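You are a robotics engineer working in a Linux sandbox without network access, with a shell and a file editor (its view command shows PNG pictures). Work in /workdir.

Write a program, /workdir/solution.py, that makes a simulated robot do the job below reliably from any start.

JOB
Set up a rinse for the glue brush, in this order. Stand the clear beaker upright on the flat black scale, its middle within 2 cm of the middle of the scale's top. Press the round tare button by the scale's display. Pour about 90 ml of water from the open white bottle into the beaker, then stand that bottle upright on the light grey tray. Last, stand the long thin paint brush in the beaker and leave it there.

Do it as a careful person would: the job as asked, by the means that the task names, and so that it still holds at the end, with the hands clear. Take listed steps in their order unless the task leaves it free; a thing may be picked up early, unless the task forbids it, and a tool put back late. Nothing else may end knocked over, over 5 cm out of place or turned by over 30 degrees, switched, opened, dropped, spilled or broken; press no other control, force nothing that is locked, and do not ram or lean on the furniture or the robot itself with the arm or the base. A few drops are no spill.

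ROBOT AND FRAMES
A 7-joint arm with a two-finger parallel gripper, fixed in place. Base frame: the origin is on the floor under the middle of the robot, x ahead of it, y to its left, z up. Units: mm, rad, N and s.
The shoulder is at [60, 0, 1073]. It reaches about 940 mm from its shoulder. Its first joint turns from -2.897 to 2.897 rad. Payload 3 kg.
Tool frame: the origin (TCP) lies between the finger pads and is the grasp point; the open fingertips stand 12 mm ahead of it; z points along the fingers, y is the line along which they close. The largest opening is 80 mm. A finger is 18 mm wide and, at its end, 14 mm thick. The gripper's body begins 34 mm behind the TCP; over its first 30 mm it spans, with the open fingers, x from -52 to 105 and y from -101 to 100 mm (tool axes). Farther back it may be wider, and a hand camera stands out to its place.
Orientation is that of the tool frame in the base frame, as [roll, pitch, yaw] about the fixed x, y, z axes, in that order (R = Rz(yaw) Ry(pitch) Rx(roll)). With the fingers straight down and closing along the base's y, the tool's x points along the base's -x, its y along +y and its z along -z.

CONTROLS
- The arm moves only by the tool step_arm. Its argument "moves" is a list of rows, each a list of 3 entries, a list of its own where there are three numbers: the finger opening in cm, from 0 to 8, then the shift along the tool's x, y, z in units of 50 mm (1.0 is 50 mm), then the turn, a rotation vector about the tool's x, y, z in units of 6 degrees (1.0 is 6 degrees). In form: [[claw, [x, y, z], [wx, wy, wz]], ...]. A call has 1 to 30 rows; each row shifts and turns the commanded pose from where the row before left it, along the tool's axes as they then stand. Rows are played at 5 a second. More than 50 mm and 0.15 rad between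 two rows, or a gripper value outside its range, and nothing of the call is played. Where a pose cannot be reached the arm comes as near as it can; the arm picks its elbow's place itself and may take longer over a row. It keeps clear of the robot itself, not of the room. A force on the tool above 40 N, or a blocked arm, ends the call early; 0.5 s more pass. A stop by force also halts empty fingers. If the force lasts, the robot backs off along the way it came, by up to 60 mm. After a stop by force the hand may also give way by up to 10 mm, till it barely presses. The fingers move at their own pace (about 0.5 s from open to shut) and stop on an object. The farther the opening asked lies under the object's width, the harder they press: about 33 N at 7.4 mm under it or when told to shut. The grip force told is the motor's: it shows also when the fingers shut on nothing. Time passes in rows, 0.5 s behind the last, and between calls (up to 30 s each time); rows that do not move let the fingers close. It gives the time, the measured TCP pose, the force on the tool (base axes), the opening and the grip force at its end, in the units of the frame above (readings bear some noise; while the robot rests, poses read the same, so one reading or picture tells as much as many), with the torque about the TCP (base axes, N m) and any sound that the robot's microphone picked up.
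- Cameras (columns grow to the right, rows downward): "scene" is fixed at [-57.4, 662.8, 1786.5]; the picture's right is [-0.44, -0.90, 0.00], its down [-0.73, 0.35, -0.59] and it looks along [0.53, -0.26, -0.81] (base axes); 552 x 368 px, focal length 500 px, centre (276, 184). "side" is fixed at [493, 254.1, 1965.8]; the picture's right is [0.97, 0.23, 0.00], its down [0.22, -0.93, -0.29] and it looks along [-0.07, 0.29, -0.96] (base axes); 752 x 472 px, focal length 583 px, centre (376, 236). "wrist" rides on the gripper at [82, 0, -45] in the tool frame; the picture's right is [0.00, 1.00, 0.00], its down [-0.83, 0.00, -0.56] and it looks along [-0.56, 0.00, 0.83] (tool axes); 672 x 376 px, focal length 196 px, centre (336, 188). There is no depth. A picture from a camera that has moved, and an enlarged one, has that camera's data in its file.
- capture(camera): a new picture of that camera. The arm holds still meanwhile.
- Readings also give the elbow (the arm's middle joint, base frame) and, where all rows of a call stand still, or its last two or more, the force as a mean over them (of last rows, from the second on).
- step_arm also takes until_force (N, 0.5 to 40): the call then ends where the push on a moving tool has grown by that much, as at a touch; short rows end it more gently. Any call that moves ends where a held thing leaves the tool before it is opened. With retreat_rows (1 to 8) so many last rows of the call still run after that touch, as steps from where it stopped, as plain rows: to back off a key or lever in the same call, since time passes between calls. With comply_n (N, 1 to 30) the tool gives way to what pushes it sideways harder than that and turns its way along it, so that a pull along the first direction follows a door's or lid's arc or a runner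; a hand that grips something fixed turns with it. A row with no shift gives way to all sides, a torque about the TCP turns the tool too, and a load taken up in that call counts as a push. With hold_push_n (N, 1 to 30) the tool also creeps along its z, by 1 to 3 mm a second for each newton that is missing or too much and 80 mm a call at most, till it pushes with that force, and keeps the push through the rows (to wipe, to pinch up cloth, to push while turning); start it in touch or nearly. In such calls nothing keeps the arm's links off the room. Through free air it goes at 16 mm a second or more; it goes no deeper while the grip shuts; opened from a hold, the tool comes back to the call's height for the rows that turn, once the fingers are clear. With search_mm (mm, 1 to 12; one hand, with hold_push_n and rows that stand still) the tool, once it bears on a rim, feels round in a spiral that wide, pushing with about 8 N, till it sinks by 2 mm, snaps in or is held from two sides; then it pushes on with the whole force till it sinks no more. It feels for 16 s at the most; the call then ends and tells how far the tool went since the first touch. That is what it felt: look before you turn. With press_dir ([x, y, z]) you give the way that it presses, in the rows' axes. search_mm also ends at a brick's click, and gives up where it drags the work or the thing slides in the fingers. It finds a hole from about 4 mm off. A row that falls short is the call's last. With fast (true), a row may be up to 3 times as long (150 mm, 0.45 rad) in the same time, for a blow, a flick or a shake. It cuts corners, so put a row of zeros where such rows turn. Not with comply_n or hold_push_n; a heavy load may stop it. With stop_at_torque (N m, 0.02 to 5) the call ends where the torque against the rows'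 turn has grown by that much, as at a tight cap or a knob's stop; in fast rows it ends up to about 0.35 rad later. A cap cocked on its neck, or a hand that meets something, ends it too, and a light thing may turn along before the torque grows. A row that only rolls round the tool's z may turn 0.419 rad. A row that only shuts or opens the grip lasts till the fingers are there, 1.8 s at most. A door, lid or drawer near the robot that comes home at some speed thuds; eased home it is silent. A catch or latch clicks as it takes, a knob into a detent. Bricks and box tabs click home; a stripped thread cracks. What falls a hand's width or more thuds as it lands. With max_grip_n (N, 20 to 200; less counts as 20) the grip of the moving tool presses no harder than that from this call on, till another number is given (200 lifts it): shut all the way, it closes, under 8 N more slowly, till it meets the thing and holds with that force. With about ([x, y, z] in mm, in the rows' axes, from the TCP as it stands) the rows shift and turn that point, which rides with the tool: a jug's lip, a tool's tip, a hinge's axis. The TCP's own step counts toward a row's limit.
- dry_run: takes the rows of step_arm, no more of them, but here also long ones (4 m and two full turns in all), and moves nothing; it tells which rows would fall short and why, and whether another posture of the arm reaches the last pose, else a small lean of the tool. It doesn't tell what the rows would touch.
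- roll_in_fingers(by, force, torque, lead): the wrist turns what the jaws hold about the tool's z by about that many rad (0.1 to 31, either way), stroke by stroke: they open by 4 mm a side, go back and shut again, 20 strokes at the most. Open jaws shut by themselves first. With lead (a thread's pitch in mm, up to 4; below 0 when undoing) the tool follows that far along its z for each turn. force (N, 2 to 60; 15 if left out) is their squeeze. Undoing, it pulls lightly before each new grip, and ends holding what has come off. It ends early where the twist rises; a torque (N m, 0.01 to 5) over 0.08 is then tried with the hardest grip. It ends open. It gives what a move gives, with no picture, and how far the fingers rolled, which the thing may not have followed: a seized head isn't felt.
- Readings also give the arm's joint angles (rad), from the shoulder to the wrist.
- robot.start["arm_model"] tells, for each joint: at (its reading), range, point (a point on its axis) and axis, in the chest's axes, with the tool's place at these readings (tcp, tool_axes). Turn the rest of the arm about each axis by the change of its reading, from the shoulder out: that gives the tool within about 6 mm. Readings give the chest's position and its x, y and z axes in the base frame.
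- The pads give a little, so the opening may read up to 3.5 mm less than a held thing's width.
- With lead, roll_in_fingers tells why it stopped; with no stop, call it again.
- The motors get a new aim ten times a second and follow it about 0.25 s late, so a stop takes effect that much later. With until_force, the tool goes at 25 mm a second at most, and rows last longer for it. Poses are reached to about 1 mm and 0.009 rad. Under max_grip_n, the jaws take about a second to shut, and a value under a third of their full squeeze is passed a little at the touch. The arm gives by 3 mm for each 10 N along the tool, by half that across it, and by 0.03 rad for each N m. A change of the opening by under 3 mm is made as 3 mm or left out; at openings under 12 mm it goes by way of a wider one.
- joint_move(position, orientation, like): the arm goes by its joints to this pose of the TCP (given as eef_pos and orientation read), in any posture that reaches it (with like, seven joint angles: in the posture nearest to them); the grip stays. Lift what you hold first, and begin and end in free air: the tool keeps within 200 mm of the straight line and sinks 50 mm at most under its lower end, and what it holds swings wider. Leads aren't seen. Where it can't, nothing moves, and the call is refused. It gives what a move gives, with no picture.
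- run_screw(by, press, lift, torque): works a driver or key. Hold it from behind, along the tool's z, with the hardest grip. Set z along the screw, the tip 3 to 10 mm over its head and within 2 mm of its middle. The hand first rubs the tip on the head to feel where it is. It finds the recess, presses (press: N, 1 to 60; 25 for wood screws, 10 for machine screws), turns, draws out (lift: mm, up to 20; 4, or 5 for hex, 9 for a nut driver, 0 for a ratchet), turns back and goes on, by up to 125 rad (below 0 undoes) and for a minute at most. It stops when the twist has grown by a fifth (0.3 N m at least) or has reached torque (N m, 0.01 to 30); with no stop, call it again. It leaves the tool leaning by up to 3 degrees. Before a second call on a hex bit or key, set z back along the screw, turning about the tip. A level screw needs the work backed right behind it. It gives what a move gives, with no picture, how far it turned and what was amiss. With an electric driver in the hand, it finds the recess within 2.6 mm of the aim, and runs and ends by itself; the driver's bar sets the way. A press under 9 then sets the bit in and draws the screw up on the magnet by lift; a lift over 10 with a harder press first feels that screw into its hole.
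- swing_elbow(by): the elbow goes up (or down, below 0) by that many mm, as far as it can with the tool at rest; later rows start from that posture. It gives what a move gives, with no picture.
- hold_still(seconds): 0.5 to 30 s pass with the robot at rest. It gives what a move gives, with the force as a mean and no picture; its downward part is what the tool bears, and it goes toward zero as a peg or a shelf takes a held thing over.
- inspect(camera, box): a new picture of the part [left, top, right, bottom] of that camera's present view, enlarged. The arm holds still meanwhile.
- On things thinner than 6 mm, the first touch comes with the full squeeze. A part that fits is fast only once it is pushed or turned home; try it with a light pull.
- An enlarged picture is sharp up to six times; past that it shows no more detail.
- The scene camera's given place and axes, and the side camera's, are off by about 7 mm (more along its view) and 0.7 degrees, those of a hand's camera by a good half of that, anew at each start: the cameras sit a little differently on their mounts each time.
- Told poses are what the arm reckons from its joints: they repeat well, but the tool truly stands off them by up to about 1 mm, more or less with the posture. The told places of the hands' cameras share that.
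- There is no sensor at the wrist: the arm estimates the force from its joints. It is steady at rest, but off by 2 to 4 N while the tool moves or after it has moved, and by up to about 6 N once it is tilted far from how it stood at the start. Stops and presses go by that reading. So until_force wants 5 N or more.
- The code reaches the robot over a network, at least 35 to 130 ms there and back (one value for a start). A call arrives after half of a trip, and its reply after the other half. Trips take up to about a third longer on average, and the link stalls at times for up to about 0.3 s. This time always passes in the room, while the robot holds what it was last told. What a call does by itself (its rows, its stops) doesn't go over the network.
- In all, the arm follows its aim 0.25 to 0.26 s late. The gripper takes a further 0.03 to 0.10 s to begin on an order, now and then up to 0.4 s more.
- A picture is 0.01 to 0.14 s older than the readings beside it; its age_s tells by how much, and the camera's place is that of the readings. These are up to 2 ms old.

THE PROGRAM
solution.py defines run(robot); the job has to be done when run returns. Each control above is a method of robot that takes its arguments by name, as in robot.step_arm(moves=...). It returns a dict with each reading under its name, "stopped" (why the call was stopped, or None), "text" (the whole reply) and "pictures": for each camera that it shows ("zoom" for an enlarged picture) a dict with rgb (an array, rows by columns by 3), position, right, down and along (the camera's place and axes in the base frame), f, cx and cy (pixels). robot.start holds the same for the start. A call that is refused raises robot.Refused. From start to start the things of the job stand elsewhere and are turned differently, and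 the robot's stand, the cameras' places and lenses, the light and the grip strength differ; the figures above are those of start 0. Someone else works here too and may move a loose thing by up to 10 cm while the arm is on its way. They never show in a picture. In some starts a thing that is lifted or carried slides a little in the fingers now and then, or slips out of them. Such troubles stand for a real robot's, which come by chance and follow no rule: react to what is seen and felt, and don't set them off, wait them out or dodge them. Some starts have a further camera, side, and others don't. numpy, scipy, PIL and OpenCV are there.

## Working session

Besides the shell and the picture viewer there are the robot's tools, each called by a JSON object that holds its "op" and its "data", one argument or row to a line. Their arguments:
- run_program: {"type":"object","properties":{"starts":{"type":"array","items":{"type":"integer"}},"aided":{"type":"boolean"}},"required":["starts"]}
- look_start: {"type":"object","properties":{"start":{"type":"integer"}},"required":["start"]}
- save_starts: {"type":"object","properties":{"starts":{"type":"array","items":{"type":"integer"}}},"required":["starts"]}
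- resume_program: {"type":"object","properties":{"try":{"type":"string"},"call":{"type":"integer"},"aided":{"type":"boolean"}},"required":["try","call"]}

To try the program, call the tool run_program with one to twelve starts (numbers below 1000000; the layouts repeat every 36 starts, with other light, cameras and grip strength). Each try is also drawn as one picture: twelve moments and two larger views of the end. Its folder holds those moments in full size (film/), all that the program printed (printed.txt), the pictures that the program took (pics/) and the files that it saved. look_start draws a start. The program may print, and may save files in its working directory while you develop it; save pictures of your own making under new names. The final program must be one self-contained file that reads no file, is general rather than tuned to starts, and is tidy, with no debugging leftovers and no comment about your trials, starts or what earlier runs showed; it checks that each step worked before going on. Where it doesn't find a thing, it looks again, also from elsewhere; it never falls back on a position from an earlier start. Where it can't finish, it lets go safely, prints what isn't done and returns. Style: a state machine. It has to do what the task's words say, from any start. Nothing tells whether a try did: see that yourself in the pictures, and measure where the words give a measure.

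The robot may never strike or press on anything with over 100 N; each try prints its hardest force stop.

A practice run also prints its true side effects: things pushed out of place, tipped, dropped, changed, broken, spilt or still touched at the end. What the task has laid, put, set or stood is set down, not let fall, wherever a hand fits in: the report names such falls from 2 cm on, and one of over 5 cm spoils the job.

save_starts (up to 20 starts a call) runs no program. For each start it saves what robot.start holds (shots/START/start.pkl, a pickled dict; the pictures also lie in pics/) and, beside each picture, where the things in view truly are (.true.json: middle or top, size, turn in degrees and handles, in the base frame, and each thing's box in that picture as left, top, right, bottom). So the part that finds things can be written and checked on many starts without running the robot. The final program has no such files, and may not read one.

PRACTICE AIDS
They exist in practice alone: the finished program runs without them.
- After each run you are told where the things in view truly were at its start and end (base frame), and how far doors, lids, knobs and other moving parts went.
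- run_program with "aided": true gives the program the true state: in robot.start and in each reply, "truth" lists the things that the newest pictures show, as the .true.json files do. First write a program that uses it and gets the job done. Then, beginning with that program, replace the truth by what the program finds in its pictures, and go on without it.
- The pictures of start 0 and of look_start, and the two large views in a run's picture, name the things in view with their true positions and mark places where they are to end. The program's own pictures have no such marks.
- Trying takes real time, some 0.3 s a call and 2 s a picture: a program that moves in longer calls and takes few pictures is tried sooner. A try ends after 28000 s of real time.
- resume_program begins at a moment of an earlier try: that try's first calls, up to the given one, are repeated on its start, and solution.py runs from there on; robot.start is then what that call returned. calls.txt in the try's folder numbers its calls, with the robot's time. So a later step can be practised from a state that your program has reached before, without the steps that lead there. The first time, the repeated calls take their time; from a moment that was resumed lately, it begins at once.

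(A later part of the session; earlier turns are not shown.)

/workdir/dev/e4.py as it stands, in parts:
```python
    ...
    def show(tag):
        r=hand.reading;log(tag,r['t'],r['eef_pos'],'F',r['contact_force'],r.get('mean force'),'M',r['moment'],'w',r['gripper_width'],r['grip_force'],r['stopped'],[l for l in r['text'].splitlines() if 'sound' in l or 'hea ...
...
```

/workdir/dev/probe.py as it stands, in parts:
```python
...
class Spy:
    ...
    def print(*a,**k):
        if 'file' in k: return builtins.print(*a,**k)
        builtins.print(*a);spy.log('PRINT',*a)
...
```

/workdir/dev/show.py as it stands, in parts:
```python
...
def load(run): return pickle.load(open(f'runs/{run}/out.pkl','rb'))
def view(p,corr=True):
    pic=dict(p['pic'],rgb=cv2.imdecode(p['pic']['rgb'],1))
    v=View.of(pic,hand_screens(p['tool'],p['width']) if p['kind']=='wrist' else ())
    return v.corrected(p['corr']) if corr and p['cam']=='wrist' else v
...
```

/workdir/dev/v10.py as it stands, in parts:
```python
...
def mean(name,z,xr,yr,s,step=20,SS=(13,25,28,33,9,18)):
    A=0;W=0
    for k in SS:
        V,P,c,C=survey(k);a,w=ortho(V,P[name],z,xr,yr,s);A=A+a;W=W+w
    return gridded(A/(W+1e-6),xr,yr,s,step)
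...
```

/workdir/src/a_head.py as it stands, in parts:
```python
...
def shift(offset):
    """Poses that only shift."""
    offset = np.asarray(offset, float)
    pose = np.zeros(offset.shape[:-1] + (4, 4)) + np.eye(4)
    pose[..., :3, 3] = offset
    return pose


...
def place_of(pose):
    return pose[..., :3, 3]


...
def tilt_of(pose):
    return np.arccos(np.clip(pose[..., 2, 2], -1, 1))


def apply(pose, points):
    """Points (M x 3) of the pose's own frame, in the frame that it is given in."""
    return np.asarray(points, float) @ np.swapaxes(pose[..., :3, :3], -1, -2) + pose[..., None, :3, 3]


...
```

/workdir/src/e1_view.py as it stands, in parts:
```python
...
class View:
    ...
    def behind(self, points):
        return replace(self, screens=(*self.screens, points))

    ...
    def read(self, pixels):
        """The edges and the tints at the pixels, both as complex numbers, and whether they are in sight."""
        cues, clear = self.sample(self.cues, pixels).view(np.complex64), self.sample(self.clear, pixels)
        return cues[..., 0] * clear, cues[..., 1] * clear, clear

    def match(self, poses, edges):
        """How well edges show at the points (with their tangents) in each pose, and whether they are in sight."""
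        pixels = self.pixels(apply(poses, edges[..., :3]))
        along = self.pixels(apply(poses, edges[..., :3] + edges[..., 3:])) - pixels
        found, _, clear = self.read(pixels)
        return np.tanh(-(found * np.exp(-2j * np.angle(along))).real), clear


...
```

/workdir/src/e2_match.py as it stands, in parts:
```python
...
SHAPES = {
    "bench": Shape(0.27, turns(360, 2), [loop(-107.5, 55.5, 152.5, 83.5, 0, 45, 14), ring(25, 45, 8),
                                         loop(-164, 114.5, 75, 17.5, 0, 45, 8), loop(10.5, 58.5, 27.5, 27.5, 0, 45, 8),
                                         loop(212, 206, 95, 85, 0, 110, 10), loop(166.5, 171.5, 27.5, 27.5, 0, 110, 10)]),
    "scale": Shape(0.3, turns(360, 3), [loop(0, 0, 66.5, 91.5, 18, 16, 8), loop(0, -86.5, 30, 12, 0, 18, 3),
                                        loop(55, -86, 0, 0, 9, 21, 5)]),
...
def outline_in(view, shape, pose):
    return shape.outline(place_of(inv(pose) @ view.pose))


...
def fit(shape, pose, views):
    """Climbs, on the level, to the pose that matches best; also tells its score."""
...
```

```bash
cd /workdir && cat src/e3_display.py src/e4_eye.py src/f_ways.py
```

```text
# ------------------------------------------------------- reading the display

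DIGITS = """
....++.... .......... ....++.... ....++.... .......... .......... ....+++... .......... ...++++... ....++....
..+####+.. ...+##+... ..######.. ..######.. .....###+. .########. ..+#####.. +########. ..######.. ..#####+..
.+##++##+. .+####+... .###++###. .###++###. ....+###+. .###+++++. .+##++##+. +########. .###++###. .###++##+.
.##+..+##. .##+##+... .##+..+##. +##+..+##. ...+####.. .##+...... .##+..+++. ......+##. .##+..+##. +##+..+##.
.##+..+##. .+..##+... ......+##. ......+##. ...##.##+. .##+...... .##....... ......##.. .##+..+##. +##...+##.
+##...+##. ....##+... ......###. ......##+. ..+#+.##.. .##+###+.. +##.++++.. .....##+.. .+##..##+. +##...+##+
+##....##. ....##+... .....+##.. ...+###+.. ..##..##+. .#######+. +#######+. ....+##... ..+####+.. .##+..+##+
+##....##. ....##+... ....###+.. ...+####.. .##...##+. .+++..+##+ +###..+##. ....##+... .+##++##+. .+#######+
.##....##. ....##+... ...###.... ......+##. +#+...##+. .......##+ +##+...##+ ...+##.... .##+..+##. ..+##++##.
.##+..+##. ....##+... ..###..... .......##+ ########## .......##+ .##+...##+ ...+#+.... +##....##+ ......+##.
.##+..+##. ....##+... .+##...... +##....##+ ++++++###+ +##...+##+ .##+..+##. ...##+.... +##....##+ .++...+##.
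.+##++##+. .+++###+++ +###+####. .###++###. ......##+. .###++###. .+##++###. ...##..... .###..+##. .###++##+.
..+####+.. .########+ +########+ .+######+. ......##+. .+######.. ..+#####.. ..+##..... .+######+. ..#####+..
...+++.... .......... ....+..... ...++++... .......... ...++++... ....+++... ....+..... ...++++... ...+++....
"""
INK = np.float32([[".+#".index(sign) for sign in "".join(row.split())] for row in DIGITS.strip().splitlines()])
GLYPHS = np.hsplit(INK, 10)

# The text shrinks to fit the display: a digit's width and where each digit begins. The last one counts tenths.
TEXT_LAYOUTS = [(12.05, (0, 18.1)), (10.05, (0, 10.05, 25.15)), (8.35, (0, 8.35, 16.7, 29.35))]


def read_display(view, scale):
    """The grams that the scale's display shows in this view, or None if they can't be read for sure."""
    readings = []
    for width, starts in TEXT_LAYOUTS:
        cell = width / 20
        x, y = np.meshgrid(np.arange(-55, 55, cell), np.arange(35, -35, -cell))
        pixels = view.pixels(apply(scale, DISPLAY_MIDDLE + np.dstack([x, y, 0 * x])))
        ink = cv2.GaussianBlur(-view.sample(view.rgb[..., 1].astype(np.float32), pixels), None, 0.8)
        glyphs = [cv2.GaussianBlur(cv2.resize(glyph, (20, 28)), None, 0.8) for glyph in GLYPHS]
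        matches = np.array([cv2.dilate(cv2.matchTemplate(ink, glyph, cv2.TM_CCOEFF_NORMED), np.ones((3, 3)))
                            for glyph in glyphs])
        columns = np.round(np.array(starts) / cell).astype(int)
        span = matches.shape[2] - columns[-1]
        slots = np.array([matches[:, :, column:column + span] for column in columns]).reshape(len(columns), 10, -1)
        slots = slots[:, :, slots.max(1).mean(0).argmax()]
        second, best = np.sort(slots)[:, -2:].T
        readings.append((best.min(), (best - second)[:-1].min(), int("".join(map(str, slots.argmax(1)))) / 10))
    match, lead, grams = max(readings)
    return grams if match > 0.8 and lead > 0.02 else None


class Eye:
    """Takes the pictures."""

    def __init__(self, robot, hand):
        self.robot, self.hand = robot, hand
        self.views = {camera: View.of(picture) for camera, picture in robot.start["pictures"].items()}
        self.cameras = sorted(self.views)
        self.mount = inv(hand.pose) @ self.views["wrist"].pose
        self.correction = np.eye(4)

    def snap(self):
        """A view from the hand, with the camera's pose as it is told."""
        picture = self.robot.capture(camera="wrist")["pictures"]["wrist"]
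        return View.of(picture, hand_screens(self.hand.pose, self.hand.width))

    def look(self):
        return self.snap().corrected(self.correction)

    def enlarge(self, camera, point, reach):
        """An enlarged view of what lies within reach of the point, or None if that is out of the picture."""
        view = self.views[camera]
        if camera == "wrist":
            view = replace(view, pose=self.hand.pose @ self.mount)
        size, spot = np.array(view.rgb.shape[1::-1]), as_pairs(view.pixels(point))
        if (spot < 0).any() or (spot > size).any():
            return None
        half = size / 2 * np.clip(2 * reach * view.focal / length(point - place_of(view.pose)) / size[1], 1 / 6, 0.7)
        middle = np.clip(spot, half, size - half)
        box = np.r_[middle - half, middle + half].astype(int).tolist()
        zoom = View.of(self.robot.inspect(camera=camera, box=box)["pictures"]["zoom"])
        return zoom.corrected(self.correction) if camera == "wrist" else zoom

    def grams(self, scale):
        """What the display shows to the first camera that can read it, or None."""
        for camera in self.cameras:
            view = self.enlarge(camera, apply(scale, [DISPLAY_MIDDLE])[0], 55)
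            grams = view and read_display(view, scale)
            if grams is not None:
                self.cameras.sort(key=lambda other: other != camera)
                return grams
        return None


# ---------------------------------------------------------- ways to do each step

TRAVEL_Z = 1210.0
STAND_OFF = 110.0
HEADINGS = turns(360, 10)
CARRY_HEIGHTS = BENCH_Z + np.array([38.0, 70.0, 105.0, 180.0])

POUR_TILTS = deg([0, 25, 50, 65, 80, 100])
LIP_HEIGHTS = [93, 88, 58, 32, 20, 21]      # over the beaker's rim, at these tilts
LIP_SHORT = [80, 45, 12, 7, 6, 4]           # of the beaker's middle; the stream arcs forward
BRUSH_LEANS = deg([18, 28])                 # going in, and as it is let go


def aloft(planner, poses):
    """The poses, brought to where the arm can swing freely."""
    offset = (place_of(poses) - planner.arm.shoulder) * [1, 1, 0]
    high = poses.copy()
    high[..., :3, 3] = planner.arm.shoulder + unit(offset) * np.clip(length(offset), 400, 580)[..., None]
    high[..., 2, 3] = np.maximum(TRAVEL_Z, poses[..., 2, 3])
    return high


def carrying(name):
    return Leg(WIDTHS[name], name, carried=True)


def facing(place, tool):
    """The pose of a round thing, turned about its axis so that its x lies on the hand camera's side."""
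    across = (inv(place) @ tool)[..., :2, 1]
    return place @ turn(Z, np.arctan2(across[..., 0], -across[..., 1]))


def beaker_grasps(beaker):
    """Grasps round the beaker under its rim, with the drawback of each."""
    if tilt_of(beaker) < 1:
        headings, tilts = grid(HEADINGS, deg([0, 15, -15, 30, -30, 42, -42]))
    else:
        headings, tilts = grid([0.0, np.pi], deg([-32, -42, -52, 58, 68]))
    depths = np.minimum(34 / np.cos(tilts) - 29 * np.tan(abs(tilts)) - 6, 20)
    return beaker @ slide(Z, BEAKER_HEIGHT - depths) @ hand_axes(headings, tilts), abs(tilts)


def bottle_grasps(bottle):
    """Slanting grasps under the shoulder, from which the hand camera looks into the mouth."""
    return backed(bottle @ slide(Z, 83) @ hand_axes(HEADINGS, deg(60)), 3.5), 0 * HEADINGS


def brush_grasps(brush):
    """Grasps across the handle, best with the fingers slanting towards the bristles and the camera over them."""
    back, headings, tilts = grid([14.0, 38.0, 62.0], [0, np.pi], deg([38, 25, 5, -20]))
    heights = 1 + 12 * np.cos(tilts) + 9 * abs(np.sin(tilts))
    grasps = brush @ slide(X, -back) @ slide(Z, heights) @ hand_axes(headings, tilts)
    return grasps, back / 30 + headings / 2 + 2 * abs(tilts * np.cos(headings) - deg(25))


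def tare_presses(scale):
    """Poses in which the lowest part of the shut fingertips just touches the tare button."""
    headings, tilts = grid(HEADINGS[::2], deg([0, 25, -25]))
    button = shift(apply(scale, [TARE_BUTTON])[0])
    return backed(button @ hand_axes(headings, tilts) @ slide(X, 8 * np.sign(tilts)), 12), 4 * abs(tilts)


def reach_for(planner, joints, grasps, drawbacks, leg):
    """Routes from aloft, by way of a stand-off behind or above, to the grasps that leave room for the hand."""
    roomy = planner.gap(grasps, moved_balls(grasps, HAND_BALLS), leg) > 1
    if not roomy.any():
        raise Trouble(f"there is no room for the hand at the {leg.target}")
    grasps, drawbacks = grasps[roomy], drawbacks[roomy]
    routes, which = planner.from_anywhere(aloft(planner, backed(grasps, STAND_OFF)), joints)
    routes, above = routes.fork([0, 1])
    which = np.repeat(which, 2)
    near = raised(backed(grasps[which], STAND_OFF * (1 - above)), STAND_OFF * above)
    routes = routes.charged(drawbacks[which] + 0.3 * above).to(near, Leg(leg.opening)).to(grasps[which], leg)
    place = planner.places[leg.target]
    if leg.target in ("beaker", "bottle"):
        place = facing(place, routes.last)
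    return replace(routes, grips=inv(routes.last) @ place)


def take_off(routes, heights, leg):
    """The routes, led up to these heights, where the carried thing is then turned right side up."""
    routes = routes.charged((heights - CARRY_HEIGHTS[0]) / 25).lift(heights, leg)
    place, pivot = routes.places[:, -1], shift(place_of(routes.last))
    upright = pivot @ spin(unit(np.cross(place[:, :3, 2], Z)) * tilt_of(place)[:, None]) @ inv(pivot) @ place
    return routes.carry([raised(upright, heights - upright[:, 2, 3])], leg)


def set_on(routes, name, spots):
    """Routes that carry the thing, as low as they can, to one of the spots, set it down there and draw back."""
    leg = carrying(name)
    headings = [0.0] if name == "brush" else HEADINGS[::2]
    routes, which, headings, heights = routes.fork(np.arange(len(spots)), headings, CARRY_HEIGHTS)
    places = spots[which] @ turn(Z, headings)
    routes = take_off(routes, heights, leg).carry([raised(places, heights - places[:, 2, 3])], leg)
    routes = routes.carry([places], leg.touching("top", *FLAT))
    return routes.to(backed(routes.last, STAND_OFF), Leg(OPENINGS[name], name, touches=("top", *FLAT)))


def pour_poses(beaker, heading, tilt):
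    """The poses of the bottle, tilted towards heading with its lip over the beaker."""
    short, height = np.interp(tilt, POUR_TILTS, LIP_SHORT), np.interp(tilt, POUR_TILTS, LIP_HEIGHTS)
    lip = shift(place_of(beaker)) @ turn(Z, heading) @ slide(X, -short) @ slide(Z, BEAKER_HEIGHT + height)
    return lip @ turn(Y, tilt) @ shift([-NECK_RADIUS, 0, -BOTTLE_HEIGHT])


def pour_from(routes, scale, beaker):
    """Routes that carry the bottle to the beaker and can tilt it there, best with the display in the camera's view."""
    leg = carrying("bottle")
    routes, headings, heights = routes.fork(HEADINGS, CARRY_HEIGHTS[:3])
    poses = [pour_poses(beaker, headings, tilt) for tilt in POUR_TILTS]
    routes = routes.charged(np.interp(np.sin(headings - yaw_of(scale)), [0.1, 0.5, 1], [4, 0.3, 0]))
    routes = take_off(routes, heights, leg).carry([raised(poses[0], heights - CARRY_HEIGHTS[0]), poses[0]], leg)
    tilted = routes.carry(poses[1:], leg.touching("beaker"))
    return replace(routes, gap=tilted.gap, effort=tilted.effort)


def brush_poses(beaker, heading, lean, drawn):
    """The brush's poses across the beaker's middle, bristles down and towards heading, drawn out by so much."""
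    floor = 3.5
    middle = (BEAKER_HEIGHT + floor) / 2
    return (shift(place_of(beaker) + middle * Z) @ turn(Z, heading) @ turn(Y, np.pi / 2 - lean)
            @ slide(X, (middle - floor - 2) / np.cos(lean) - BRUSH_HALF - drawn) @ slide(Z, -BRUSH_AXIS))


def lean_in(routes, beaker):
    """Routes that bring the brush level over the beaker, turn it down, dip it in, lean it and draw back."""
    leg = carrying("brush")
    routes, headings, heights = routes.fork(HEADINGS, CARRY_HEIGHTS[[1, 3]])
    over = shift(place_of(beaker)) @ turn(Z, headings) @ shift([-50, 0, BEAKER_HEIGHT + 65])
    over = raised(over, np.maximum(heights - over[:, 2, 3], 0))
    routes = take_off(routes, heights, leg).carry([over, brush_poses(beaker, headings, BRUSH_LEANS[0], 115)], leg)
    inside = [brush_poses(beaker, headings, lean, 0) for lean in BRUSH_LEANS]
    routes = routes.carry(inside, leg.touching("top", "beaker", "scale"))
    return routes.to(backed(routes.last, STAND_OFF), Leg(OPENINGS["brush"], "brush", touches=("beaker",)))


def plan_pick(planner, joints, name, grasps, errand):
    """The best route to a grasp of the thing from which its errand can be done."""
    place = planner.places[name]
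    leg = Leg(OPENINGS[name], name, touches=("top", *FLAT) if place[2, 3] > BENCH_Z + 2 else ("top",))
    routes = reach_for(planner, joints, *grasps(place), leg).best(144)
    plans = []
    for start in range(0, len(routes), 24):
        errands = errand(routes[start:start + 24])
        if np.isfinite(errands.cost).any():
            plans.append(errands.best())
            if plans[-1].gap[0] > 12:
                break
    if not plans:
        raise Trouble(f"there is no clear way to take the {name}")
    return min(plans, key=lambda plan: plan.cost[0])
```

```bash
cd /workdir && cat src/g1_things.py src/g2_worker.py
```

```text
# ------------------------------------------------- knowing where things are

TOPS = {"bench": 0.0, "scale": SCALE_TOP, "tray": TRAY_FLOOR}
RESTS_ON = {"bench": ["bench"], "scale": ["bench"], "tray": ["bench"],
            "bottle": ["bench", "tray"], "beaker": ["bench", "scale"], "brush": ["bench"]}


class Moved(Trouble):
    """A thing isn't where it was."""

    def __init__(self, name):
        super().__init__(f"the {name} isn't where it was")
        self.name = name


class Things:
    """The places of the things that aren't in the hand."""

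    def __init__(self):
        self.places = {}
        self.dropped = set()    # these may lie on anything

    def top_of(self, support):
        return shift(place_of(self.places[support]) + TOPS[support] * Z)

    def stands_on(self, name, support):
        if name not in self.places or support not in self.places:
            return False
        offset = place_of(self.places[name]) - place_of(self.top_of(support))
        return abs(offset[2]) < 2 and length(offset) < 15

    def is_tilted(self, name):
        return name in self.places and tilt_of(self.places[name]) > 0.7

    def on_bench(self, poses, margin):
        """Whether each of the poses is that far in from the bench's edges."""
        x, y, _ = place_of(inv(self.places["bench"]) @ poses).T
        return (x < BENCH_END - margin) & (y > BENCH_FRONT + margin)

    def possible(self, name, support, poses):
        """Whether the thing can be in each of the poses: on that support, and not inside another thing."""
        if name == "bench" or "bench" not in self.places:
            return np.ones(len(poses), bool)
        middles, allowed = moved_balls(poses, np.zeros((1, 4))), self.on_bench(poses, 0)
        for other in self.places.keys() - {name} & {*TOPS, "bottle" if name == "beaker" else "bench"}:
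            inside = gap_to_solids(middles, {other: self.places[other]}) <= 0
            allowed &= inside if other == support != "bench" else ~inside
        return allowed

    def best_match(self, name, views, centre, reach):
        """The place within reach of the centre where the thing matches best, and the score."""
        found = [NO_MATCH]
        for support in TOPS if name in self.dropped else RESTS_ON[name]:
            if support == "bench":
                middle, span = np.r_[centre[:2], BENCH_Z], reach
            elif support in self.places and length(place_of(self.top_of(support)) - centre) < reach + 100:
                middle, span = place_of(self.top_of(support)), 110
            else:
                continue
            allowed = partial(self.possible, name, support)
            found.append(search(SHAPES[name], views, middle, span, allowed))
            if name == "beaker" and name in self.dropped:
                pose, score = search(SHAPES["fallen beaker"], views, middle, span, allowed)
                found.append((pose @ ON_ITS_SIDE, score))
        if name == "brush" and name in self.dropped and "beaker" in self.places:
            found.append(self.leaning_brush(views))
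        return max(found, key=score_of)

    def own_match(self, name, views):
        """The best match of the thing at the place that it had, and the score."""
        place = self.places[name]
        if not self.is_tilted(name):
            return fit(SHAPES[name], place, views)
        if name == "beaker":
            pose, score = fit(SHAPES["fallen beaker"], place @ inv(ON_ITS_SIDE), views)
            return pose @ ON_ITS_SIDE, score
        return self.leaning_brush(views)

    def leaning_brush(self, views):
        """The best match of the brush as it leans in the beaker, any way round, and the score."""
        shape = SHAPES["brush"]
        poses = brush_poses(self.places["beaker"], *grid(turns(360, 3), deg(np.arange(24, 39, 1.5))), 0)
        scores = np.concatenate([scores_of(shape, batch, views) for batch in np.split(poses, 24)])
        return max((fit(shape, pose, views) for pose in poses[np.argsort(-scores)[:5]]), key=score_of)

    def find(self, name, views, centre, reach):
        """Finds a thing whose place isn't known; tells whether it did."""
        place, score = self.best_match(name, views, centre, reach)
        if score > SHAPES[name].needed:
            self.places[name] = place
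        return name in self.places

    def locate(self, name, views):
        """Finds the thing where it was or, if it clearly matches better there, nearby; tells whether it did."""
        shape, was = SHAPES[name], self.places[name]
        place, score = self.own_match(name, views)
        if score < 1.6 * shape.needed:
            rival, rival_score = self.best_match(name, views, place_of(was), 130)
            if rival_score > max(shape.needed, 1.6 * score):
                place, score = rival, rival_score
        if score > shape.needed and differ(shape, place, was, 4):
            self.places[name] = place
        return score > shape.needed / 2

    def confirm(self, name, view, is_target):
        """Makes sure that the view doesn't show the thing elsewhere; a target close by must show where it was."""
        shape, was = SHAPES[name], self.places[name]
        if not in_sight(shape, was, [view]):
            return
        closely = is_target and length(place_of(was) - place_of(view.pose)) < 330
        if closely or self.own_match(name, [view])[1] < 0.7 * shape.needed:
            found = self.locate(name, [view])
            if differ(shape, self.places[name], was, 14 if closely else 30) or (closely and not found):
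                raise Moved(name)
            self.places[name] = was

    def free_spots(self, name, near):
        """The nearest places on the bare bench with room for the thing."""
        points = level_grid(place_of(near), 9, 45, BENCH_Z).reshape(-1, 3)
        spots = shift(points[np.argsort(length(points - place_of(near)))]) @ turn(Z, yaw_of(near))
        roomy = gap_to_solids(moved_balls(spots, BALLS[name]), self.places) > 20
        return spots[roomy & self.on_bench(spots, 60)][:8]


# ---------------------------------------------------------- handling things

class Worker:
    """Takes, carries and sets down things, with an eye on them all the way."""

    def __init__(self, robot):
        self.hand = Hand(robot)
        self.eye = Eye(robot, self.hand)
        self.things = Things()
        self.places = self.things.places
        self.planner = Planner(Arm(robot.start), self.places)
        self.hold = None

    @property
    def held_place(self):
        return self.hand.aim @ self.hold.grip

    def here(self):
        return self.planner.from_here(self.hand.joints, self.hand.aim, self.hold.grip if self.hold else np.eye(4))

    def bearing(self, point):
        return np.arctan2(*(point - self.planner.arm.shoulder)[1::-1])

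    def bench_point(self, bearing, distance):
        return np.r_[self.planner.arm.shoulder[:2] + distance * as_pairs(np.exp(1j * bearing)), BENCH_Z]

    def look_down(self, point, heading, tilt):
        """A view, as it is told, from high over the point; none if the arm can't get there."""
        self.rise()
        goal = aloft(self.planner, shift(point) @ hand_axes(self.bearing(point) + np.pi + heading, tilt))
        try:
            route = self.planner.from_anywhere(goal[None], self.hand.joints)[0].best()
            self.swing(goal, route.first[0])
        except Trouble:
            return []
        self.hand.grip(OPEN)
        return [self.eye.snap()]

    def look_round(self, point):
        """Views of the point from several sides."""
        return [view.corrected(self.eye.correction) for heading, tilt in ((70, 15), (0, 5), (-70, 15))
                for view in self.look_down(point, deg(heading), deg(tilt))]

    def check_hold(self):
        """Makes sure that the thing is still held and follows its slide; gives the view past it."""
        view = self.eye.look()
        if not self.hold.is_firm(self.hand.width):
            raise Trouble(f"the {self.hold.name} has slipped")
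        self.hold.follow(view, self.hand.pose)
        return view.behind(apply(self.held_place, SHAPES[self.hold.name].hull))

    def watch(self, *targets):
        """Takes a look, and makes sure of all that it shows."""
        view = self.check_hold() if self.hold else self.eye.look()
        for name in [name for name in self.places if name != "bench"]:
            self.things.confirm(name, view, name in targets)

    def rise(self):
        """Takes the empty hand back or up, and on to where it can swing freely."""
        if self.hand.aim[2, 3] < TRAVEL_Z - 10:
            leg = Leg(self.hand.opening)
            routes, back, up = self.here().fork([0.0, 60.0], [0.0, 40.0, 90.0])
            routes = routes.to(raised(backed(routes.last, back), up), leg.touching("top", *SOLIDS))
            routes = routes.to(aloft(self.planner, routes.last), leg)
            poses = routes.poses[np.lexsort((-routes.gap, np.isinf(routes.effort), routes.cost))[0]]
            if not self.hand.run(poses[1:], 35, 0.13):
                if self.hand.reading["stopped"]:
                    raise Trouble("the hand met something on its way up")
                self.swing(aloft(self.planner, self.hand.aim), self.hand.joints)

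    def swing(self, pose, joints, splits=2):
        """Goes by the joints to the pose, in that posture; where the arm finds no way, by way of half way there."""
        if self.hand.swing_to(pose, joints):
            return
        if not splits:
            raise Trouble("the arm finds no way there")
        half = (self.hand.joints + joints) / 2
        self.swing(raised(self.planner.arm.forward(half[None])[0][0], 20), half, splits - 1)
        self.swing(pose, joints, splits - 1)

    def go_near(self, route, name, opening):
        """Goes to the route's stand-off by the thing."""
        self.swing(route.poses[0, 0], route.first[0])
        self.hand.grip(opening)
        self.watch(name)
        self.hand.move(route.poses[0, 1])
        self.watch(name)

    def take(self, name, grasps, errand):
        """Grips the thing in a way that lets the errand be done with it."""
        self.rise()
        route = plan_pick(self.planner, self.hand.joints, name, grasps, errand)
        stand_off, grasp = route.poses[0, 1:3]
        relative = inv(self.places[name]) @ grasp
        if name == "brush":
            relative = raised(relative, -min(self.places[name][2, 3] - BENCH_Z, 9))
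        self.go_near(route, name, OPENINGS[name])
        for share in (0.45, 0.0):
            goal = shift(share * (place_of(stand_off) - place_of(grasp))) @ self.places[name] @ relative
            if self.hand.feel(goal, 12, mm=5):
                if name != "brush" or share or length(place_of(goal) - place_of(self.hand.aim)) > 15:
                    raise Trouble(f"the hand met something on its way to the {name}")
                self.hand.move(raised(self.hand.aim, 3))
            self.watch(name)
        self.hand.grip(SHUT)
        if abs(self.hand.width - WIDTHS[name]) > min(4.5, WIDTHS[name] / 2):
            self.hand.grip(OPENINGS[name])
            raise Moved(name)
        place, tool = self.places.pop(name), self.hand.pose
        centred = shift(-(inv(tool) @ place)[1, 3] * tool[:3, 1]) @ (place if name == "brush" else facing(place, tool))
        self.hold = Hold(name, centred, tool, self.hand.width, self.eye.look())
        self.things.dropped.discard(name)

    def carry(self, places, look):
        """Carries the held thing through these poses in short stretches, with a look after each."""
        for place in places:
            arrived = not differ(SHAPES[self.hold.name], self.held_place, place, 2)
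            while not arrived:
                steps = between(self.hand.aim, place @ inv(self.hold.grip), 15, 0.08)
                self.hand.move(*steps[:3])
                look()
                arrived = len(steps) <= 3

    def set_down(self, spots, look):
        """Carries the held thing over one of the spots, feels it down there and lets go."""
        name = self.hold.name
        *way, place, _ = set_on(self.here(), name, spots).best().places[0, 1:]
        self.carry([*way, raised(place, 15)], look)
        if not self.hand.feel(raised(place, -12) @ inv(self.hold.grip), 6):
            raise Trouble(f"the {name} met nothing to stand on")
        self.let_go(place if name == "brush" else shift(place_of(place)))

    def stand(self, support):
        """Stands the held thing on the middle of the support."""
        name = self.hold.name
        self.set_down(self.things.top_of(support)[None], partial(self.watch, support))
        if not self.things.locate(name, [self.eye.look()]):
            raise Moved(name)

    def let_go(self, place):
        """Opens the fingers, which leaves the thing in this place, and draws back."""
        name, self.hold = self.hold.name, None
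        self.places[name] = place
        self.hand.grip(OPENINGS[name])
        self.hand.move(backed(self.hand.aim, STAND_OFF), mm=20)

    def put_aside(self):
        """Sets the held thing on a free spot of the bench."""
        spots = self.things.free_spots(self.hold.name, self.held_place)
        if not len(spots):
            raise Trouble("there is no free spot")
        self.set_down(spots, self.check_hold)

    def release(self):
        """Lowers whatever is left between the fingers till it rests, and lets go; its place is then unknown."""
        name, place = self.hold.name, self.held_place
        if self.hand.width > 2:
            self.hand.feel(raised(self.hand.aim, BENCH_Z - lowest(moved_balls(place, BALLS[name])) - 5), 7, mm=2)
        else:
            self.hand.move(raised(self.hand.aim, 30))
        self.things.dropped.add(name)
        try:
            self.let_go(place)
        finally:
            del self.places[name]
```

```bash
cd /workdir && cat src/g3_job.py dev/probe.py dev/mk.sh dev/show.py dev/sh2.py dev/v15.py
```

```text
# ------------------------------------------------------------------- the job

# Looks over the bench: bearing from the middle of things, heading from inward and tilt, all in degrees.
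SURVEY_ROUNDS = [[(-22, 0, 15), (0, 80, 38), (22, -20, -8)], [(10, -80, 30), (0, 0, 10), (-15, 70, 5)],
                 [(35, 0, 20), (-35, -40, 20), (0, 130, 25)], [(60, 0, 15), (-60, 0, 15), (15, 40, 20)]]
DRY_TILT, LAST_TILT = 50.0, 110.0       # degrees: no water runs at the one, and none is sought past the other


class Job(Worker):
    """The state machine. Each state is a method that checks its own work and returns the next state."""

    def __init__(self, robot):
        super().__init__(robot)
        self.tared = self.poured = False
        self.grams = 0.0            # of water in the beaker
        self.first_tilt = 60.0      # where the pouring takes up
        self.doubted = None         # the thing that the last trouble was about

    def run(self):
        state, visits = self.survey, Counter()
        while state:
            visits[state] += 1
            if visits[state] > (20 if state == self.recover else 7):
                return self.give_up()
            try:
                state = state()
            except Trouble as trouble:
                print(f"{state.__name__}: {trouble}")
                self.doubted = getattr(trouble, "name", None)
                state = self.recover

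    def next_step(self):
        """The state that carries on from how things stand."""
        if not self.things.stands_on("beaker", "scale"):
            return self.take_beaker
        if not self.tared:
            return self.tare
        if not (self.poured and self.things.stands_on("bottle", "tray")):
            return self.take_bottle
        return self.check if self.things.is_tilted("brush") else self.take_brush

    # ---- states

    def survey(self):
        """Looks over the bench, calibrates the hand camera on the way, and finds all things."""
        scene = self.eye.views["scene"].pose
        middle = self.bearing(place_of(scene) + scene[:3, 2] * (BENCH_Z - scene[2, 3]) / scene[2, 2])
        told = []
        for number, looks in enumerate(SURVEY_ROUNDS):
            for aside, heading, tilt in looks:
                told += self.look_down(self.bench_point(middle + deg(aside), 570), deg(heading), deg(tilt))
            if len(told) < 2:
                continue
            centre = self.bench_point(middle, 600)
            self.eye.correction = calibrate(told, centre)
            views = [view.corrected(self.eye.correction) for view in told]
            self.places.clear()
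            for name in RESTS_ON if number else ["bench", "scale"]:
                self.things.find(name, views, centre, 500)
            if len(self.places) == len(RESTS_ON):
                return self.next_step()
            if self.places:
                middle = np.mean([self.bearing(place_of(place)) for place in self.places.values()])
        raise Trouble("not found: " + ", ".join(name for name in RESTS_ON if name not in self.places))

    def take_beaker(self):
        self.take("beaker", beaker_grasps, lambda routes: set_on(routes, "beaker", self.things.top_of("scale")[None]))
        self.tared = self.tared and self.grams > 0
        return self.place_beaker

    def place_beaker(self):
        self.stand("scale")
        return self.next_step()

    def tare(self):
        self.rise()
        scale = self.places["scale"]
        route = reach_for(self.planner, self.hand.joints, *tare_presses(scale), Leg(SHUT, "scale")).best()
        self.go_near(route, "scale", SHUT)
        press = self.places["scale"] @ inv(scale) @ route.last[0]
        self.hand.move(raised(press, 10), mm=20)
        self.hand.feel(raised(press, -7), 7)
        self.hand.move(raised(press, 30), route.poses[0, 1])
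        grams = self.eye.grams(self.places["scale"])
        if grams is None:
            self.look_down(place_of(self.places["scale"]), 0, deg(15))
            grams = self.eye.grams(self.places["scale"])
        if grams is None or grams > 0.5:
            raise Trouble(f"the display shows {grams} after the tare")
        self.tared = True
        return self.next_step()

    def take_bottle(self):
        def errand(routes):
            if not self.poured:
                routes = pour_from(routes, self.places["scale"], self.places["beaker"])
                routes = routes[np.argsort(routes.cost)[:8]]
            return set_on(routes, "bottle", self.things.top_of("tray")[None])

        self.take("bottle", bottle_grasps, errand)
        return self.place_bottle if self.poured else self.pour

    def pour(self):
        """Brings the bottle to the beaker, pours, and weighs once more with the bottle tipped back."""
        way = pour_from(self.here(), self.places["scale"], self.places["beaker"]).best().places[0, 1:]
        self.carry(way, partial(self.watch, "scale"))
        heading = yaw_of(way[-1])
        try:
            for tilt in (25, DRY_TILT):
                self.tip(heading, tilt)
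                self.watch("scale")
            self.trickle(heading)
            self.tip(heading, DRY_TILT)
            self.hand.wait(1.0)
            self.grams = self.weigh(heading)
        finally:
            if self.hand.width > 5:
                self.tip(heading, 0)
        if self.grams < WANTED_GRAMS - 7:
            raise Trouble(f"there are only {self.grams} g in the beaker")
        print(f"poured {self.grams} g")
        self.poured = True
        return self.place_bottle

    def place_bottle(self):
        self.stand("tray")
        return self.next_step()

    def take_brush(self):
        self.take("brush", brush_grasps, lambda routes: lean_in(routes, self.places["beaker"]))
        return self.place_brush

    def place_brush(self):
        """Turns the brush down over the beaker, dips it in to the floor and leans it on the rim."""
        way = lean_in(self.here(), self.places["beaker"]).best().places[0, 1:4]
        self.carry(way, partial(self.watch, "beaker"))
        poses = partial(brush_poses, self.places["beaker"], yaw_of(way[-1]))
        self.carry([poses(BRUSH_LEANS[0], drawn) for drawn in (115, 45)], self.check_hold)
        for lean in BRUSH_LEANS:
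            if self.hand.feel(poses(lean, 0) @ inv(self.hold.grip), 7, mm=3):
                break
        self.things.dropped.add("brush")
        self.let_go(poses(BRUSH_LEANS[-1], 0))
        return self.check

    def check(self):
        """Looks at the finished work from above."""
        views = self.look_round(place_of(self.places["beaker"]))
        for name in list(self.places):
            if not self.things.locate(name, views) and name in ("beaker", "brush"):
                raise Moved(name)
        if self.next_step() != self.check:
            return self.next_step()
        print("all done")
        return None

    def recover(self):
        """Empties the hand, and looks again where things are."""
        spot = self.places.get(self.doubted, self.held_place if self.hold else self.places.get("scale"))
        if self.hold and self.hold.is_firm(self.hand.width):
            self.put_aside()
        elif self.hold:
            spot = self.held_place
            self.release()
        if not self.places.keys() >= TOPS.keys():
            return self.survey
        views = self.look_round(place_of(spot))
        for name in RESTS_ON:
            if name not in self.places:
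                found = self.things.find(name, views, place_of(spot), 250)
            else:
                found = self.things.locate(name, views) or name != self.doubted
            if not found:
                self.things.dropped |= {name} - TOPS.keys()
                return self.survey
        return self.next_step()

    def give_up(self):
        """Tells what is left, lets go and gets clear."""
        steps = {"the beaker on the scale": self.things.stands_on("beaker", "scale"), "the tare": self.tared,
                 "the water": self.poured, "the bottle on the tray": self.things.stands_on("bottle", "tray"),
                 "the brush in the beaker": self.things.is_tilted("brush")}
        print("not done: " + (", ".join(step for step, done in steps.items() if not done) or "the last check"))
        for way_out in (self.put_aside, self.release):
            with suppress(Trouble):
                if self.hold:
                    way_out()
        with suppress(Trouble):
            self.rise()

    # ---- pouring

    @property
    def tilt(self):
        return np.degrees(tilt_of(self.held_place))

    def tip(self, heading, tilt):
        """Brings the bottle to this tilt, in degrees, with its lip over the beaker."""
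        tilts = np.linspace(self.tilt, tilt, 2 + int(abs(tilt - self.tilt) / 4.5))[1:]
        self.hand.move(*pour_poses(self.places["beaker"], heading, deg(tilts)) @ inv(self.hold.grip), mm=15)

    def trickle(self, heading):
        """Tilts the bottle little by little, and ever less as the display nears the amount."""
        tilt = self.first_tilt
        while self.grams < WANTED_GRAMS - 2 and tilt < LAST_TILT:
            if self.hold.has_slid():
                raise Trouble("the bottle has slid in the fingers")
            tilt += np.clip((WANTED_GRAMS - self.grams) / 32, 0.3, 2 if self.grams > 1 else 2.5)
            self.tip(heading, tilt)
            if self.grams < WANTED_GRAMS - 8:
                self.hand.wait(0.5)
            self.check_hold()
            tilt = self.tilt
            self.first_tilt = max(self.first_tilt, tilt - 8)
            self.grams = max(self.grams, self.weigh(heading))

    def weigh(self, heading):
        """The grams in the beaker; where the display is hidden, the bottle is tipped back for a look."""
        for tilt in (None, *[tilt for tilt in (65, DRY_TILT, 25, 0) if tilt < self.tilt - 5]):
            if tilt is not None:
                self.tip(heading, tilt)
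            grams = self.eye.grams(self.places["scale"])
            if grams is not None:
                return grams
        raise Moved("scale")


def run(robot):
    Job(robot).run()


# ---- development probes
import pickle, time, traceback
NM={'beaker':'beaker','scale':'bench scale','bottle':'rinse water bottle','tray':'parts tray','brush':'small paint brush'}
np.set_printoptions(precision=1, suppress=True, linewidth=200)
CEN={'beaker':37.5,'bottle':74,'brush':5}
class Spy:
    def __init__(s,robot): s.r=robot;s.start=robot.start;s.Refused=robot.Refused;s.T={};s.pics=[];s.calls=[];s.f=open('log.txt','w');s.t=0;s.n=0;s.job=None;s.last={};s.rel=None;s.see(robot.start)
    def log(s,*a): print(f'[{s.n} {s.t:.0f}s]',*a,file=s.f,flush=True)
    def held(s): return s.job.hold.name if s.job and s.job.hold else None
    def see(s,r):
        for t in r.get('truth') or []:
            for k,n in NM.items():
                if t['name']==n:
                    o=s.T.get(k)
                    if o and s.job and k!=s.held() and length(np.subtract(o['centre'],t['centre']))>3 and s.last.get(k)!='held': s.log('TRUTH MOVED',k,o['centre'],o['yaw'],'->',t['centre'],t['yaw'],'tilt',t['tilt'])
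                    s.T[k]=t;s.last[k]='held' if s.held()==k else ''
                    if s.held()==k and 'eef_pos' in r:
                        P=shift(r['eef_pos']);P[:3,:3]=Rotation.from_euler('xyz',r['orientation']).as_matrix()
                        rel=apply(inv(P),[t['centre']])[0]
                        if s.rel is None or s.rel[0] is not s.job.hold: s.rel=(s.job.hold,rel,rel)
                        elif length(rel-s.rel[2])>2.2: s.log('TRUE SLIDE',k,rel-s.rel[2],'total',rel-s.rel[1],'tilt',t['tilt'],'z',t['centre'][2],'w',r['gripper_width']);s.rel=(s.rel[0],s.rel[1],rel)
    def __getattr__(s,name):
        def call(**k):
            r=getattr(s.r,name)(**k);s.n+=1;s.t=r.get('t',s.t);s.see(r)
            s.calls.append(dict(n=s.n,name=name,t=s.t,state=s.state,held=s.held(),T=dict(s.T),**{q:r.get(q) for q in('eef_pos','orientation','contact_force','gripper_width','stopped','joint angles','text')}))
            if r.get('stopped'): s.log('STOP',name,r['stopped'][:110],r['eef_pos'],r['contact_force'],r['gripper_width'])
            for l in r['text'].splitlines():
                if l.startswith('heard'): s.log(l)
            for c,p in (r.get('pictures') or {}).items():
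                j=s.job;s.pics.append(dict(n=s.n,cam=k.get('camera'),kind=c,pic=dict(p,rgb=cv2.imencode('.png',p['rgb'])[1]) if c!='zoom' else dict(p,rgb=cv2.imencode('.jpg',p['rgb'])[1]),tool=j.hand.pose,width=j.hand.width,T=dict(s.T),state=s.state,held=s.held(),grip=j.hold.grip.copy() if j.hold else None,places=dict(j.places),corr=j.eye.correction))
            return r
        return call
def run(robot):
    global print
    spy=Spy(robot);spy.state='';job=Job(spy);spy.job=job;t0=time.process_time()
    import builtins
    def print(*a,**k):
        if 'file' in k: return builtins.print(*a,**k)
        builtins.print(*a);spy.log('PRINT',*a)
    def err(k):
        if k not in spy.T or k not in job.places: return ''
        t=spy.T[k];d=(np.degrees(yaw_of(job.places[k]))-t['yaw']+90)%180-90
        return f"{k} {apply(job.places[k],[[0,0,CEN.get(k,0)]])[0,:2]-t['centre'][:2]}"+('' if k in('beaker','bottle') else f' {d:.1f}')
    def wrap(name):
        f=getattr(Job,name)
        def g(self,*a):
            spy.state=name;spy.log('STATE',name,f'cpu {time.process_time()-t0:.0f}');r=f(self,*a)
            if name in('survey','recover','check'): spy.log('  errs',*[err(k) for k in NM],'corr',place_of(self.eye.correction))
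            return r
        g.__name__=name;setattr(Job,name,g)
    for n in 'survey take_beaker place_beaker tare take_bottle pour place_bottle take_brush place_brush check recover give_up'.split(): wrap(n)
    notes=[]
    def note(cls,fn,tag):
        F=getattr(cls,fn)
        def g(self,name,*a):
            r=F(self,name,*a);notes.append(f"{tag.format(name)}{r[1]:.2f}");return r
        setattr(cls,fn,g)
    note(Things,'own_match',' {} ');note(Things,'best_match','/')
    def logged(cls,fn,extra):
        F=getattr(cls,fn)
        def g(self,*a):
            notes.clear()
            try: return F(self,*a)
            finally: spy.log('  '+fn,''.join(notes),*extra(*a))
        setattr(cls,fn,g)
    logged(Worker,'watch',lambda *names:['|',*[err(k) for k in names]])
    logged(Things,'find',lambda name,*a:[name])
    L=Things.locate
    def locate(self,name,views):
        if len(views)==1: return L(self,name,views)
        notes.clear();r=L(self,name,views);spy.log('  locate',''.join(notes),r);return r
    Things.locate=locate
    H=Hold.follow
    def follow(self,view,tool):
        g0=self.grip;H(self,view,tool)
        if self.grip is not g0:
            p=tool@self.grip;t=spy.T.get(self.name);ax=p[:3,0 if self.name=='brush' else 2]
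            tl=np.degrees(np.arccos(np.clip(ax[2],-1,1)));tl=abs(tl-90) if self.name=='brush' else tl
            spy.log('  FOLLOWED',place_of(inv(self.first_grip))-place_of(inv(self.grip)),f"{np.degrees(length(rotation_between(self.first_grip,self.grip))):.1f}deg",f"err {apply(p,[[0,0,CEN[self.name]]])[0]-t['centre']} tilt {tl:.1f}/{t['tilt']}" if t else '')
    Hold.follow=follow
    G=Eye.grams
    def grams(self,sc):
        r=G(self,sc);spy.log('  grams',r,self.cameras[0],f"{job.tilt:.1f}" if job.hold else '');return r
    Eye.grams=grams
    SABOTAGE(job,spy)
    try: job.run()
    except Exception: spy.log(traceback.format_exc());raise
    finally: spy.log('END',f'cpu {time.process_time()-t0:.0f}');pickle.dump(spy.pics,open('out.pkl','wb'));pickle.dump(spy.calls,open('calls.pkl','wb'))
def SABOTAGE(job,spy): pass
cd /workdir; cat src/[a-g]*.py > solution.py; [ "$1" = final ] || cat dev/probe.py >> solution.py; python -c "import ast;ast.parse(open('solution.py').read())"; wc -l solution.py
"""show.py run n1 n2 ...: wrist pictures with the believed outlines drawn"""
import sys,pickle,glob,time
exec(''.join(open(f).read() for f in sorted(glob.glob('src/[a-g]*.py'))))
np.set_printoptions(precision=1,suppress=True,linewidth=200)
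NM={'beaker':'beaker','scale':'bench scale','bottle':'rinse water bottle','tray':'parts tray','brush':'small paint brush'}
def load(run): return pickle.load(open(f'runs/{run}/out.pkl','rb'))
def view(p,corr=True):
    pic=dict(p['pic'],rgb=cv2.imdecode(p['pic']['rgb'],1))
    v=View.of(pic,hand_screens(p['tool'],p['width']) if p['kind']=='wrist' else ())
    return v.corrected(p['corr']) if corr and p['cam']=='wrist' else v
def draw(v,things,k=1.5):
    im=cv2.resize(v.rgb,None,fx=k,fy=k,interpolation=cv2.INTER_CUBIC)
    for name,pose,col in things:
        o=SHAPES[name].outline(place_of(np.linalg.inv(pose)@v.pose))
        for q in v.pixels(apply(pose,o[::2,:3])): cv2.circle(im,(int(q.real*k),int(q.imag*k)),1,col,-1)
    return im
def sheet(ims,cols=2,fn='dev/out.png'):
    h,w=ims[0].shape[:2];ims=[cv2.resize(i,(w,h)) for i in ims]
    while len(ims)%cols: ims.append(ims[0]*0)
    Image=__import__('PIL.Image').Image
    Image.fromarray(np.vstack([np.hstack(ims[i:i+cols]) for i in range(0,len(ims),cols)])).save(fn)
if __name__=='__main__': pass
"""sh2.py run:n ..."""
exec(open('dev/show.py').read().split("if __name__")[0])
ims=[];C={}
for a in sys.argv[1:]:
    r,n=a.split(':');P=C.setdefault(r,None) or load(r);C[r]=P;p=min(P,key=lambda q:abs(q['n']-int(n.rstrip('r'))));v=view(p)
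    th=[(k,T,(0,255,0)) for k,T in p['places'].items() if k not in(p['held'],'bench')] if p['kind']=='wrist' else []
    if p['held'] and p['kind']=='wrist': th.append((p['held'],p['tool']@p['grip'],(255,0,0)))
    im=draw(v,[] if n.endswith('r') else th,672/v.rgb.shape[1]);cv2.putText(im,f"{r}:{p['n']}",(5,20),0,.6,(255,255,0),2);ims.append(im)
sheet(ims,min(2,len(ims)))
"""false alarms of confirm on recorded pictures, against true places; and misses when the belief is displaced"""
exec(open('dev/show.py').read())
import collections
rng=np.random.default_rng(0);S=collections.defaultdict(list);alarms=[];miss=collections.Counter();tot=collections.Counter()
for run in sys.argv[1:]:
    for p in load(run):
        if p['kind']!='wrist' or p['state'] in('survey','recover','check') or len(p['places'])<5: continue
        if p['state']=='pour' and p['held'] and tilt_of(p['tool']@p['grip'])>0.95: continue
        v=view(p)
        if p['held']: v=v.behind(apply(p['tool']@p['grip'],SHAPES[p['held']].hull))
        P={k:T for k,T in p['places'].items() if k!=p['held']}
        for k in('beaker','bottle'):
            if k in P: P[k]=shift(place_of(P[k]))
        for k in P:
            if k=='bench' or tilt_of(P[k])>.5 or length(place_of(P[k])[:2]-p['T'][k]['centre'][:2])>6 or not in_sight(SHAPES[k],P[k],[v]): continue
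            th=Things();th.places=dict(P);own=th.own_match(k,[v])[1];near=length(place_of(P[k])-place_of(v.pose))<330
            S[k,near].append(own)
            try: th.confirm(k,v,True)
            except Moved: alarms.append((run,p['n'],p['state'],k,near,round(own,2),round(th.best_match(k,[v],place_of(P[k]),130)[1],2),place_of(th.places[k])-place_of(P[k])))
            if near and rng.random()<.3:
                a=rng.uniform(0,6.3);d=rng.uniform(20,100);th.places=dict(P);th.places[k]=shift([d*np.cos(a),d*np.sin(a),0])@P[k]
                if in_sight(SHAPES[k],th.places[k],[v]):
                    tot[k]+=1
                    try: th.confirm(k,v,True);miss[k]+=1;print('miss',run,p['n'],k,round(d),round(own,2),round(th.own_match(k,[v])[1],2))
                    except Moved: pass
for k,x in sorted(S.items()): print(k,len(x),np.percentile(x,[0,2,10,50]).round(2)*100)
for a in alarms: print(a)
print(miss,tot)
```

```bash
cd /workdir && sed -i 's/o\[::2,:3\]/o[:,:3]/' dev/show.py && grep -h -E "STOP|PRINT" runs/01[68]_start*/log.txt | cut -c1-170 | sed 's/^\[[^]]*\] //' | cut -c1-110 | sort | uniq -c | sort -rn | head -40
cat > dev/v16.py <<'E'
"""visible share and own score of the beaker in tare and pour pictures"""
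exec(open('dev/show.py').read())
for run in sys.argv[1:]:
    out=[]
    for p in load(run):
        if p['kind']!='wrist' or p['state'] not in('tare','pour') or 'beaker' not in p['places']: continue
        v=view(p);t=0
        if p['held']: v=v.behind(apply(p['tool']@p['grip'],SHAPES[p['held']].hull));t=np.degrees(tilt_of(p['tool']@p['grip']))
        if t>88: continue
        B=shift(place_of(p['places']['beaker']));sh=SHAPES['beaker']
        share=v.match(B[None],outline_in(v,sh,B))[1].mean()
        out.append(f"{p['state'][0]}{t:.0f}:{share:.2f}/{fit(sh,B,[v])[1]:.2f}")
    print(run,' '.join(out))
E
python dev/v16.py 018_start0 018_start13 018_start28 018_start30 016_start1 016_start4
```

```text
     20 PRINT recover: the arm stopped short (None)
     14 STOP step_arm stopped in row 12: the force on the tool changed by as much as was asked; the commanded pose now
      8 STOP step_arm stopped in row 13: the force on the tool changed by as much as was asked; the commanded pose now
      7 STOP step_arm stopped in row 14: the force on the tool changed by as much as was asked; the commanded pose now
      7 PRINT all done
      6 PRINT take_beaker: the beaker isn't where it was
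      4 STOP step_arm stopped in row 11: the force on the tool changed by as much as was asked; the commanded pose now
      3 PRINT place_brush: the beaker isn't where it was
      2 STOP step_arm stopped in row 15: the force on the tool changed by as much as was asked; the commanded pose now
      2 PRINT poured 91.6 g
      2 PRINT pour: the arm stopped short (stopped in row 3: the held thing left the tool; the commanded pose is now t
      1 STOP step_arm stopped in row 4: the force on the tool changed by as much as was asked; the commanded pose now 
      1 STOP step_arm stopped in row 3: the held thing left the tool; the commanded pose is now the measured one [80.7
      1 STOP step_arm stopped in row 3: the held thing left the tool; the commanded pose is now the measured one [570.
      1 STOP step_arm stopped in row 3: the held thing left the tool; the commanded pose is now the measured one [520.
      1 STOP step_arm stopped in row 3: the held thing left the tool; the commanded pose is now the measured one [285.
      1 STOP step_arm stopped in row 3: the force on the tool changed by as much as was asked; the commanded pose now 
      1 STOP step_arm stopped in row 2: the force on the tool changed by as much as was asked; the commanded pose now 
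      1 PRINT tare: the display shows 30.0 after the tare
      1 PRINT tare: the arm stopped short (None)
      1 PRINT take_brush: the brush isn't where it was
      1 PRINT take_bottle: the arm can't swing there (it found no way there; nothing moved)
      1 PRINT poured 93.1 g
      1 PRINT poured 91.7 g
      1 PRINT poured 91.5 g
      1 PRINT poured 90.8 g
      1 PRINT poured 90.5 g
      1 PRINT poured 90.1 g
      1 PRINT poured 89.3 g
      1 PRINT poured 88.7 g
      1 PRINT place_brush: the arm stopped short (stopped in row 3: the held thing left the tool; the commanded pose i
      1 PRINT place_brush: the arm stopped short (None)
      1 PRINT place_beaker: the arm stopped short (stopped in row 3: the held thing left the tool; the commanded pose 
      1 PRINT not done: the tare, the water, the bottle on the tray, the brush in the beaker
      1 PRINT not done: the beaker on the scale, the tare, the water, the bottle on the tray, the brush in the beaker
018_start0 t0:1.00/0.54 t0:0.69/0.07 t0:1.00/0.59 t0:0.77/0.47 p0:1.00/0.41 p0:1.00/0.45 p0:1.00/0.46 p0:1.00/0.35 p0:0.94/0.34 p25:1.00/0.54 p50:1.00/0.45 p63:1.00/0.36 p65:1.00/0.36 p67:1.00/0.25 p70:1.00/0.24 p72:0.99/0.22 p75:0.92/0.19 p77:0.84/0.15 p80:0.78/0.14 p82:0.72/0.08 p84:0.69/0.08 p86:0.65/0.09 p87:0.63/0.07 p87:0.64/0.08
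018_start13 t0:1.00/0.51 t0:1.00/0.39 p0:0.46/0.34 p0:0.52/0.42 p0:0.83/0.40 p0:1.00/0.41 p0:1.00/0.40 p0:1.00/0.44 p0:1.00/0.47 p0:0.98/0.41 p0:0.87/0.36 p25:1.00/0.48 p50:1.00/0.43 p62:0.92/0.35 p65:0.89/0.33 p67:0.88/0.22 p70:0.81/0.23 p72:0.77/0.24 p75:0.73/0.27 p78:0.72/0.25 p80:0.69/0.23 p82:0.48/0.15 p84:0.47/0.09 p86:0.45/0.07 p88:0.45/0.08
018_start28 t0:1.00/0.48 t0:0.68/0.41 p0:0.15/0.08 p0:0.79/0.29 p0:1.00/0.36 p0:0.95/0.35 p0:0.86/0.37 p0:0.88/0.22 p25:1.00/0.47 p50:1.00/0.40 p62:0.86/0.27 p65:0.86/0.29 p68:0.77/0.29 p70:0.76/0.27 p72:0.73/0.23 p75:0.72/0.17 p78:0.69/0.16 p80:0.66/0.20 p83:0.65/0.19 p85:0.63/0.17 p87:0.44/0.10
018_start30 t0:1.00/0.47 t0:1.00/0.43 p0:0.70/0.31 p0:1.00/0.36 p0:1.00/0.37 p0:0.93/0.38 p0:0.85/0.43 p0:0.87/0.42 p25:1.00/0.50 p50:1.00/0.40 p62:0.88/0.36 p65:0.88/0.24 p68:0.82/0.22 p70:0.76/0.26 p73:0.74/0.31 p74:0.65/0.29 p76:0.63/0.26 p78:0.62/0.19 p81:0.60/0.11 p83:0.58/0.05 p85:0.57/0.07 p86:0.55/0.06 p87:0.54/0.06 p88:0.53/0.09
016_start1 t0:1.00/0.58 t0:0.75/0.49 p0:0.61/0.34 p0:1.00/0.41 p0:1.00/0.48 p0:1.00/0.42 p0:0.94/0.31 p25:1.00/0.55 p50:1.00/0.45 p62:0.93/0.38 p65:0.91/0.28 p68:0.86/0.27 p70:0.81/0.25 p73:0.75/0.19 p75:0.73/0.19 p77:0.72/0.17 p80:0.50/0.13 p83:0.50/0.13 p85:0.48/0.11 p87:0.46/0.07
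016_start4 t0:1.00/0.58 t0:0.94/0.34 p0:1.00/0.48 p0:1.00/0.44 p0:1.00/0.45 p0:1.00/0.51 p0:1.00/0.50 p0:0.92/0.46 p25:1.00/0.57 p50:1.00/0.47 p63:1.00/0.37 p65:1.00/0.36 p67:1.00/0.26 p70:1.00/0.24 p72:0.65/0.18 p75:0.64/0.16 p78:0.67/0.15 p80:0.63/0.18 p83:0.64/0.15 p85:0.59/0.10 p86:0.58/0.11 p87:0.57/0.13
```

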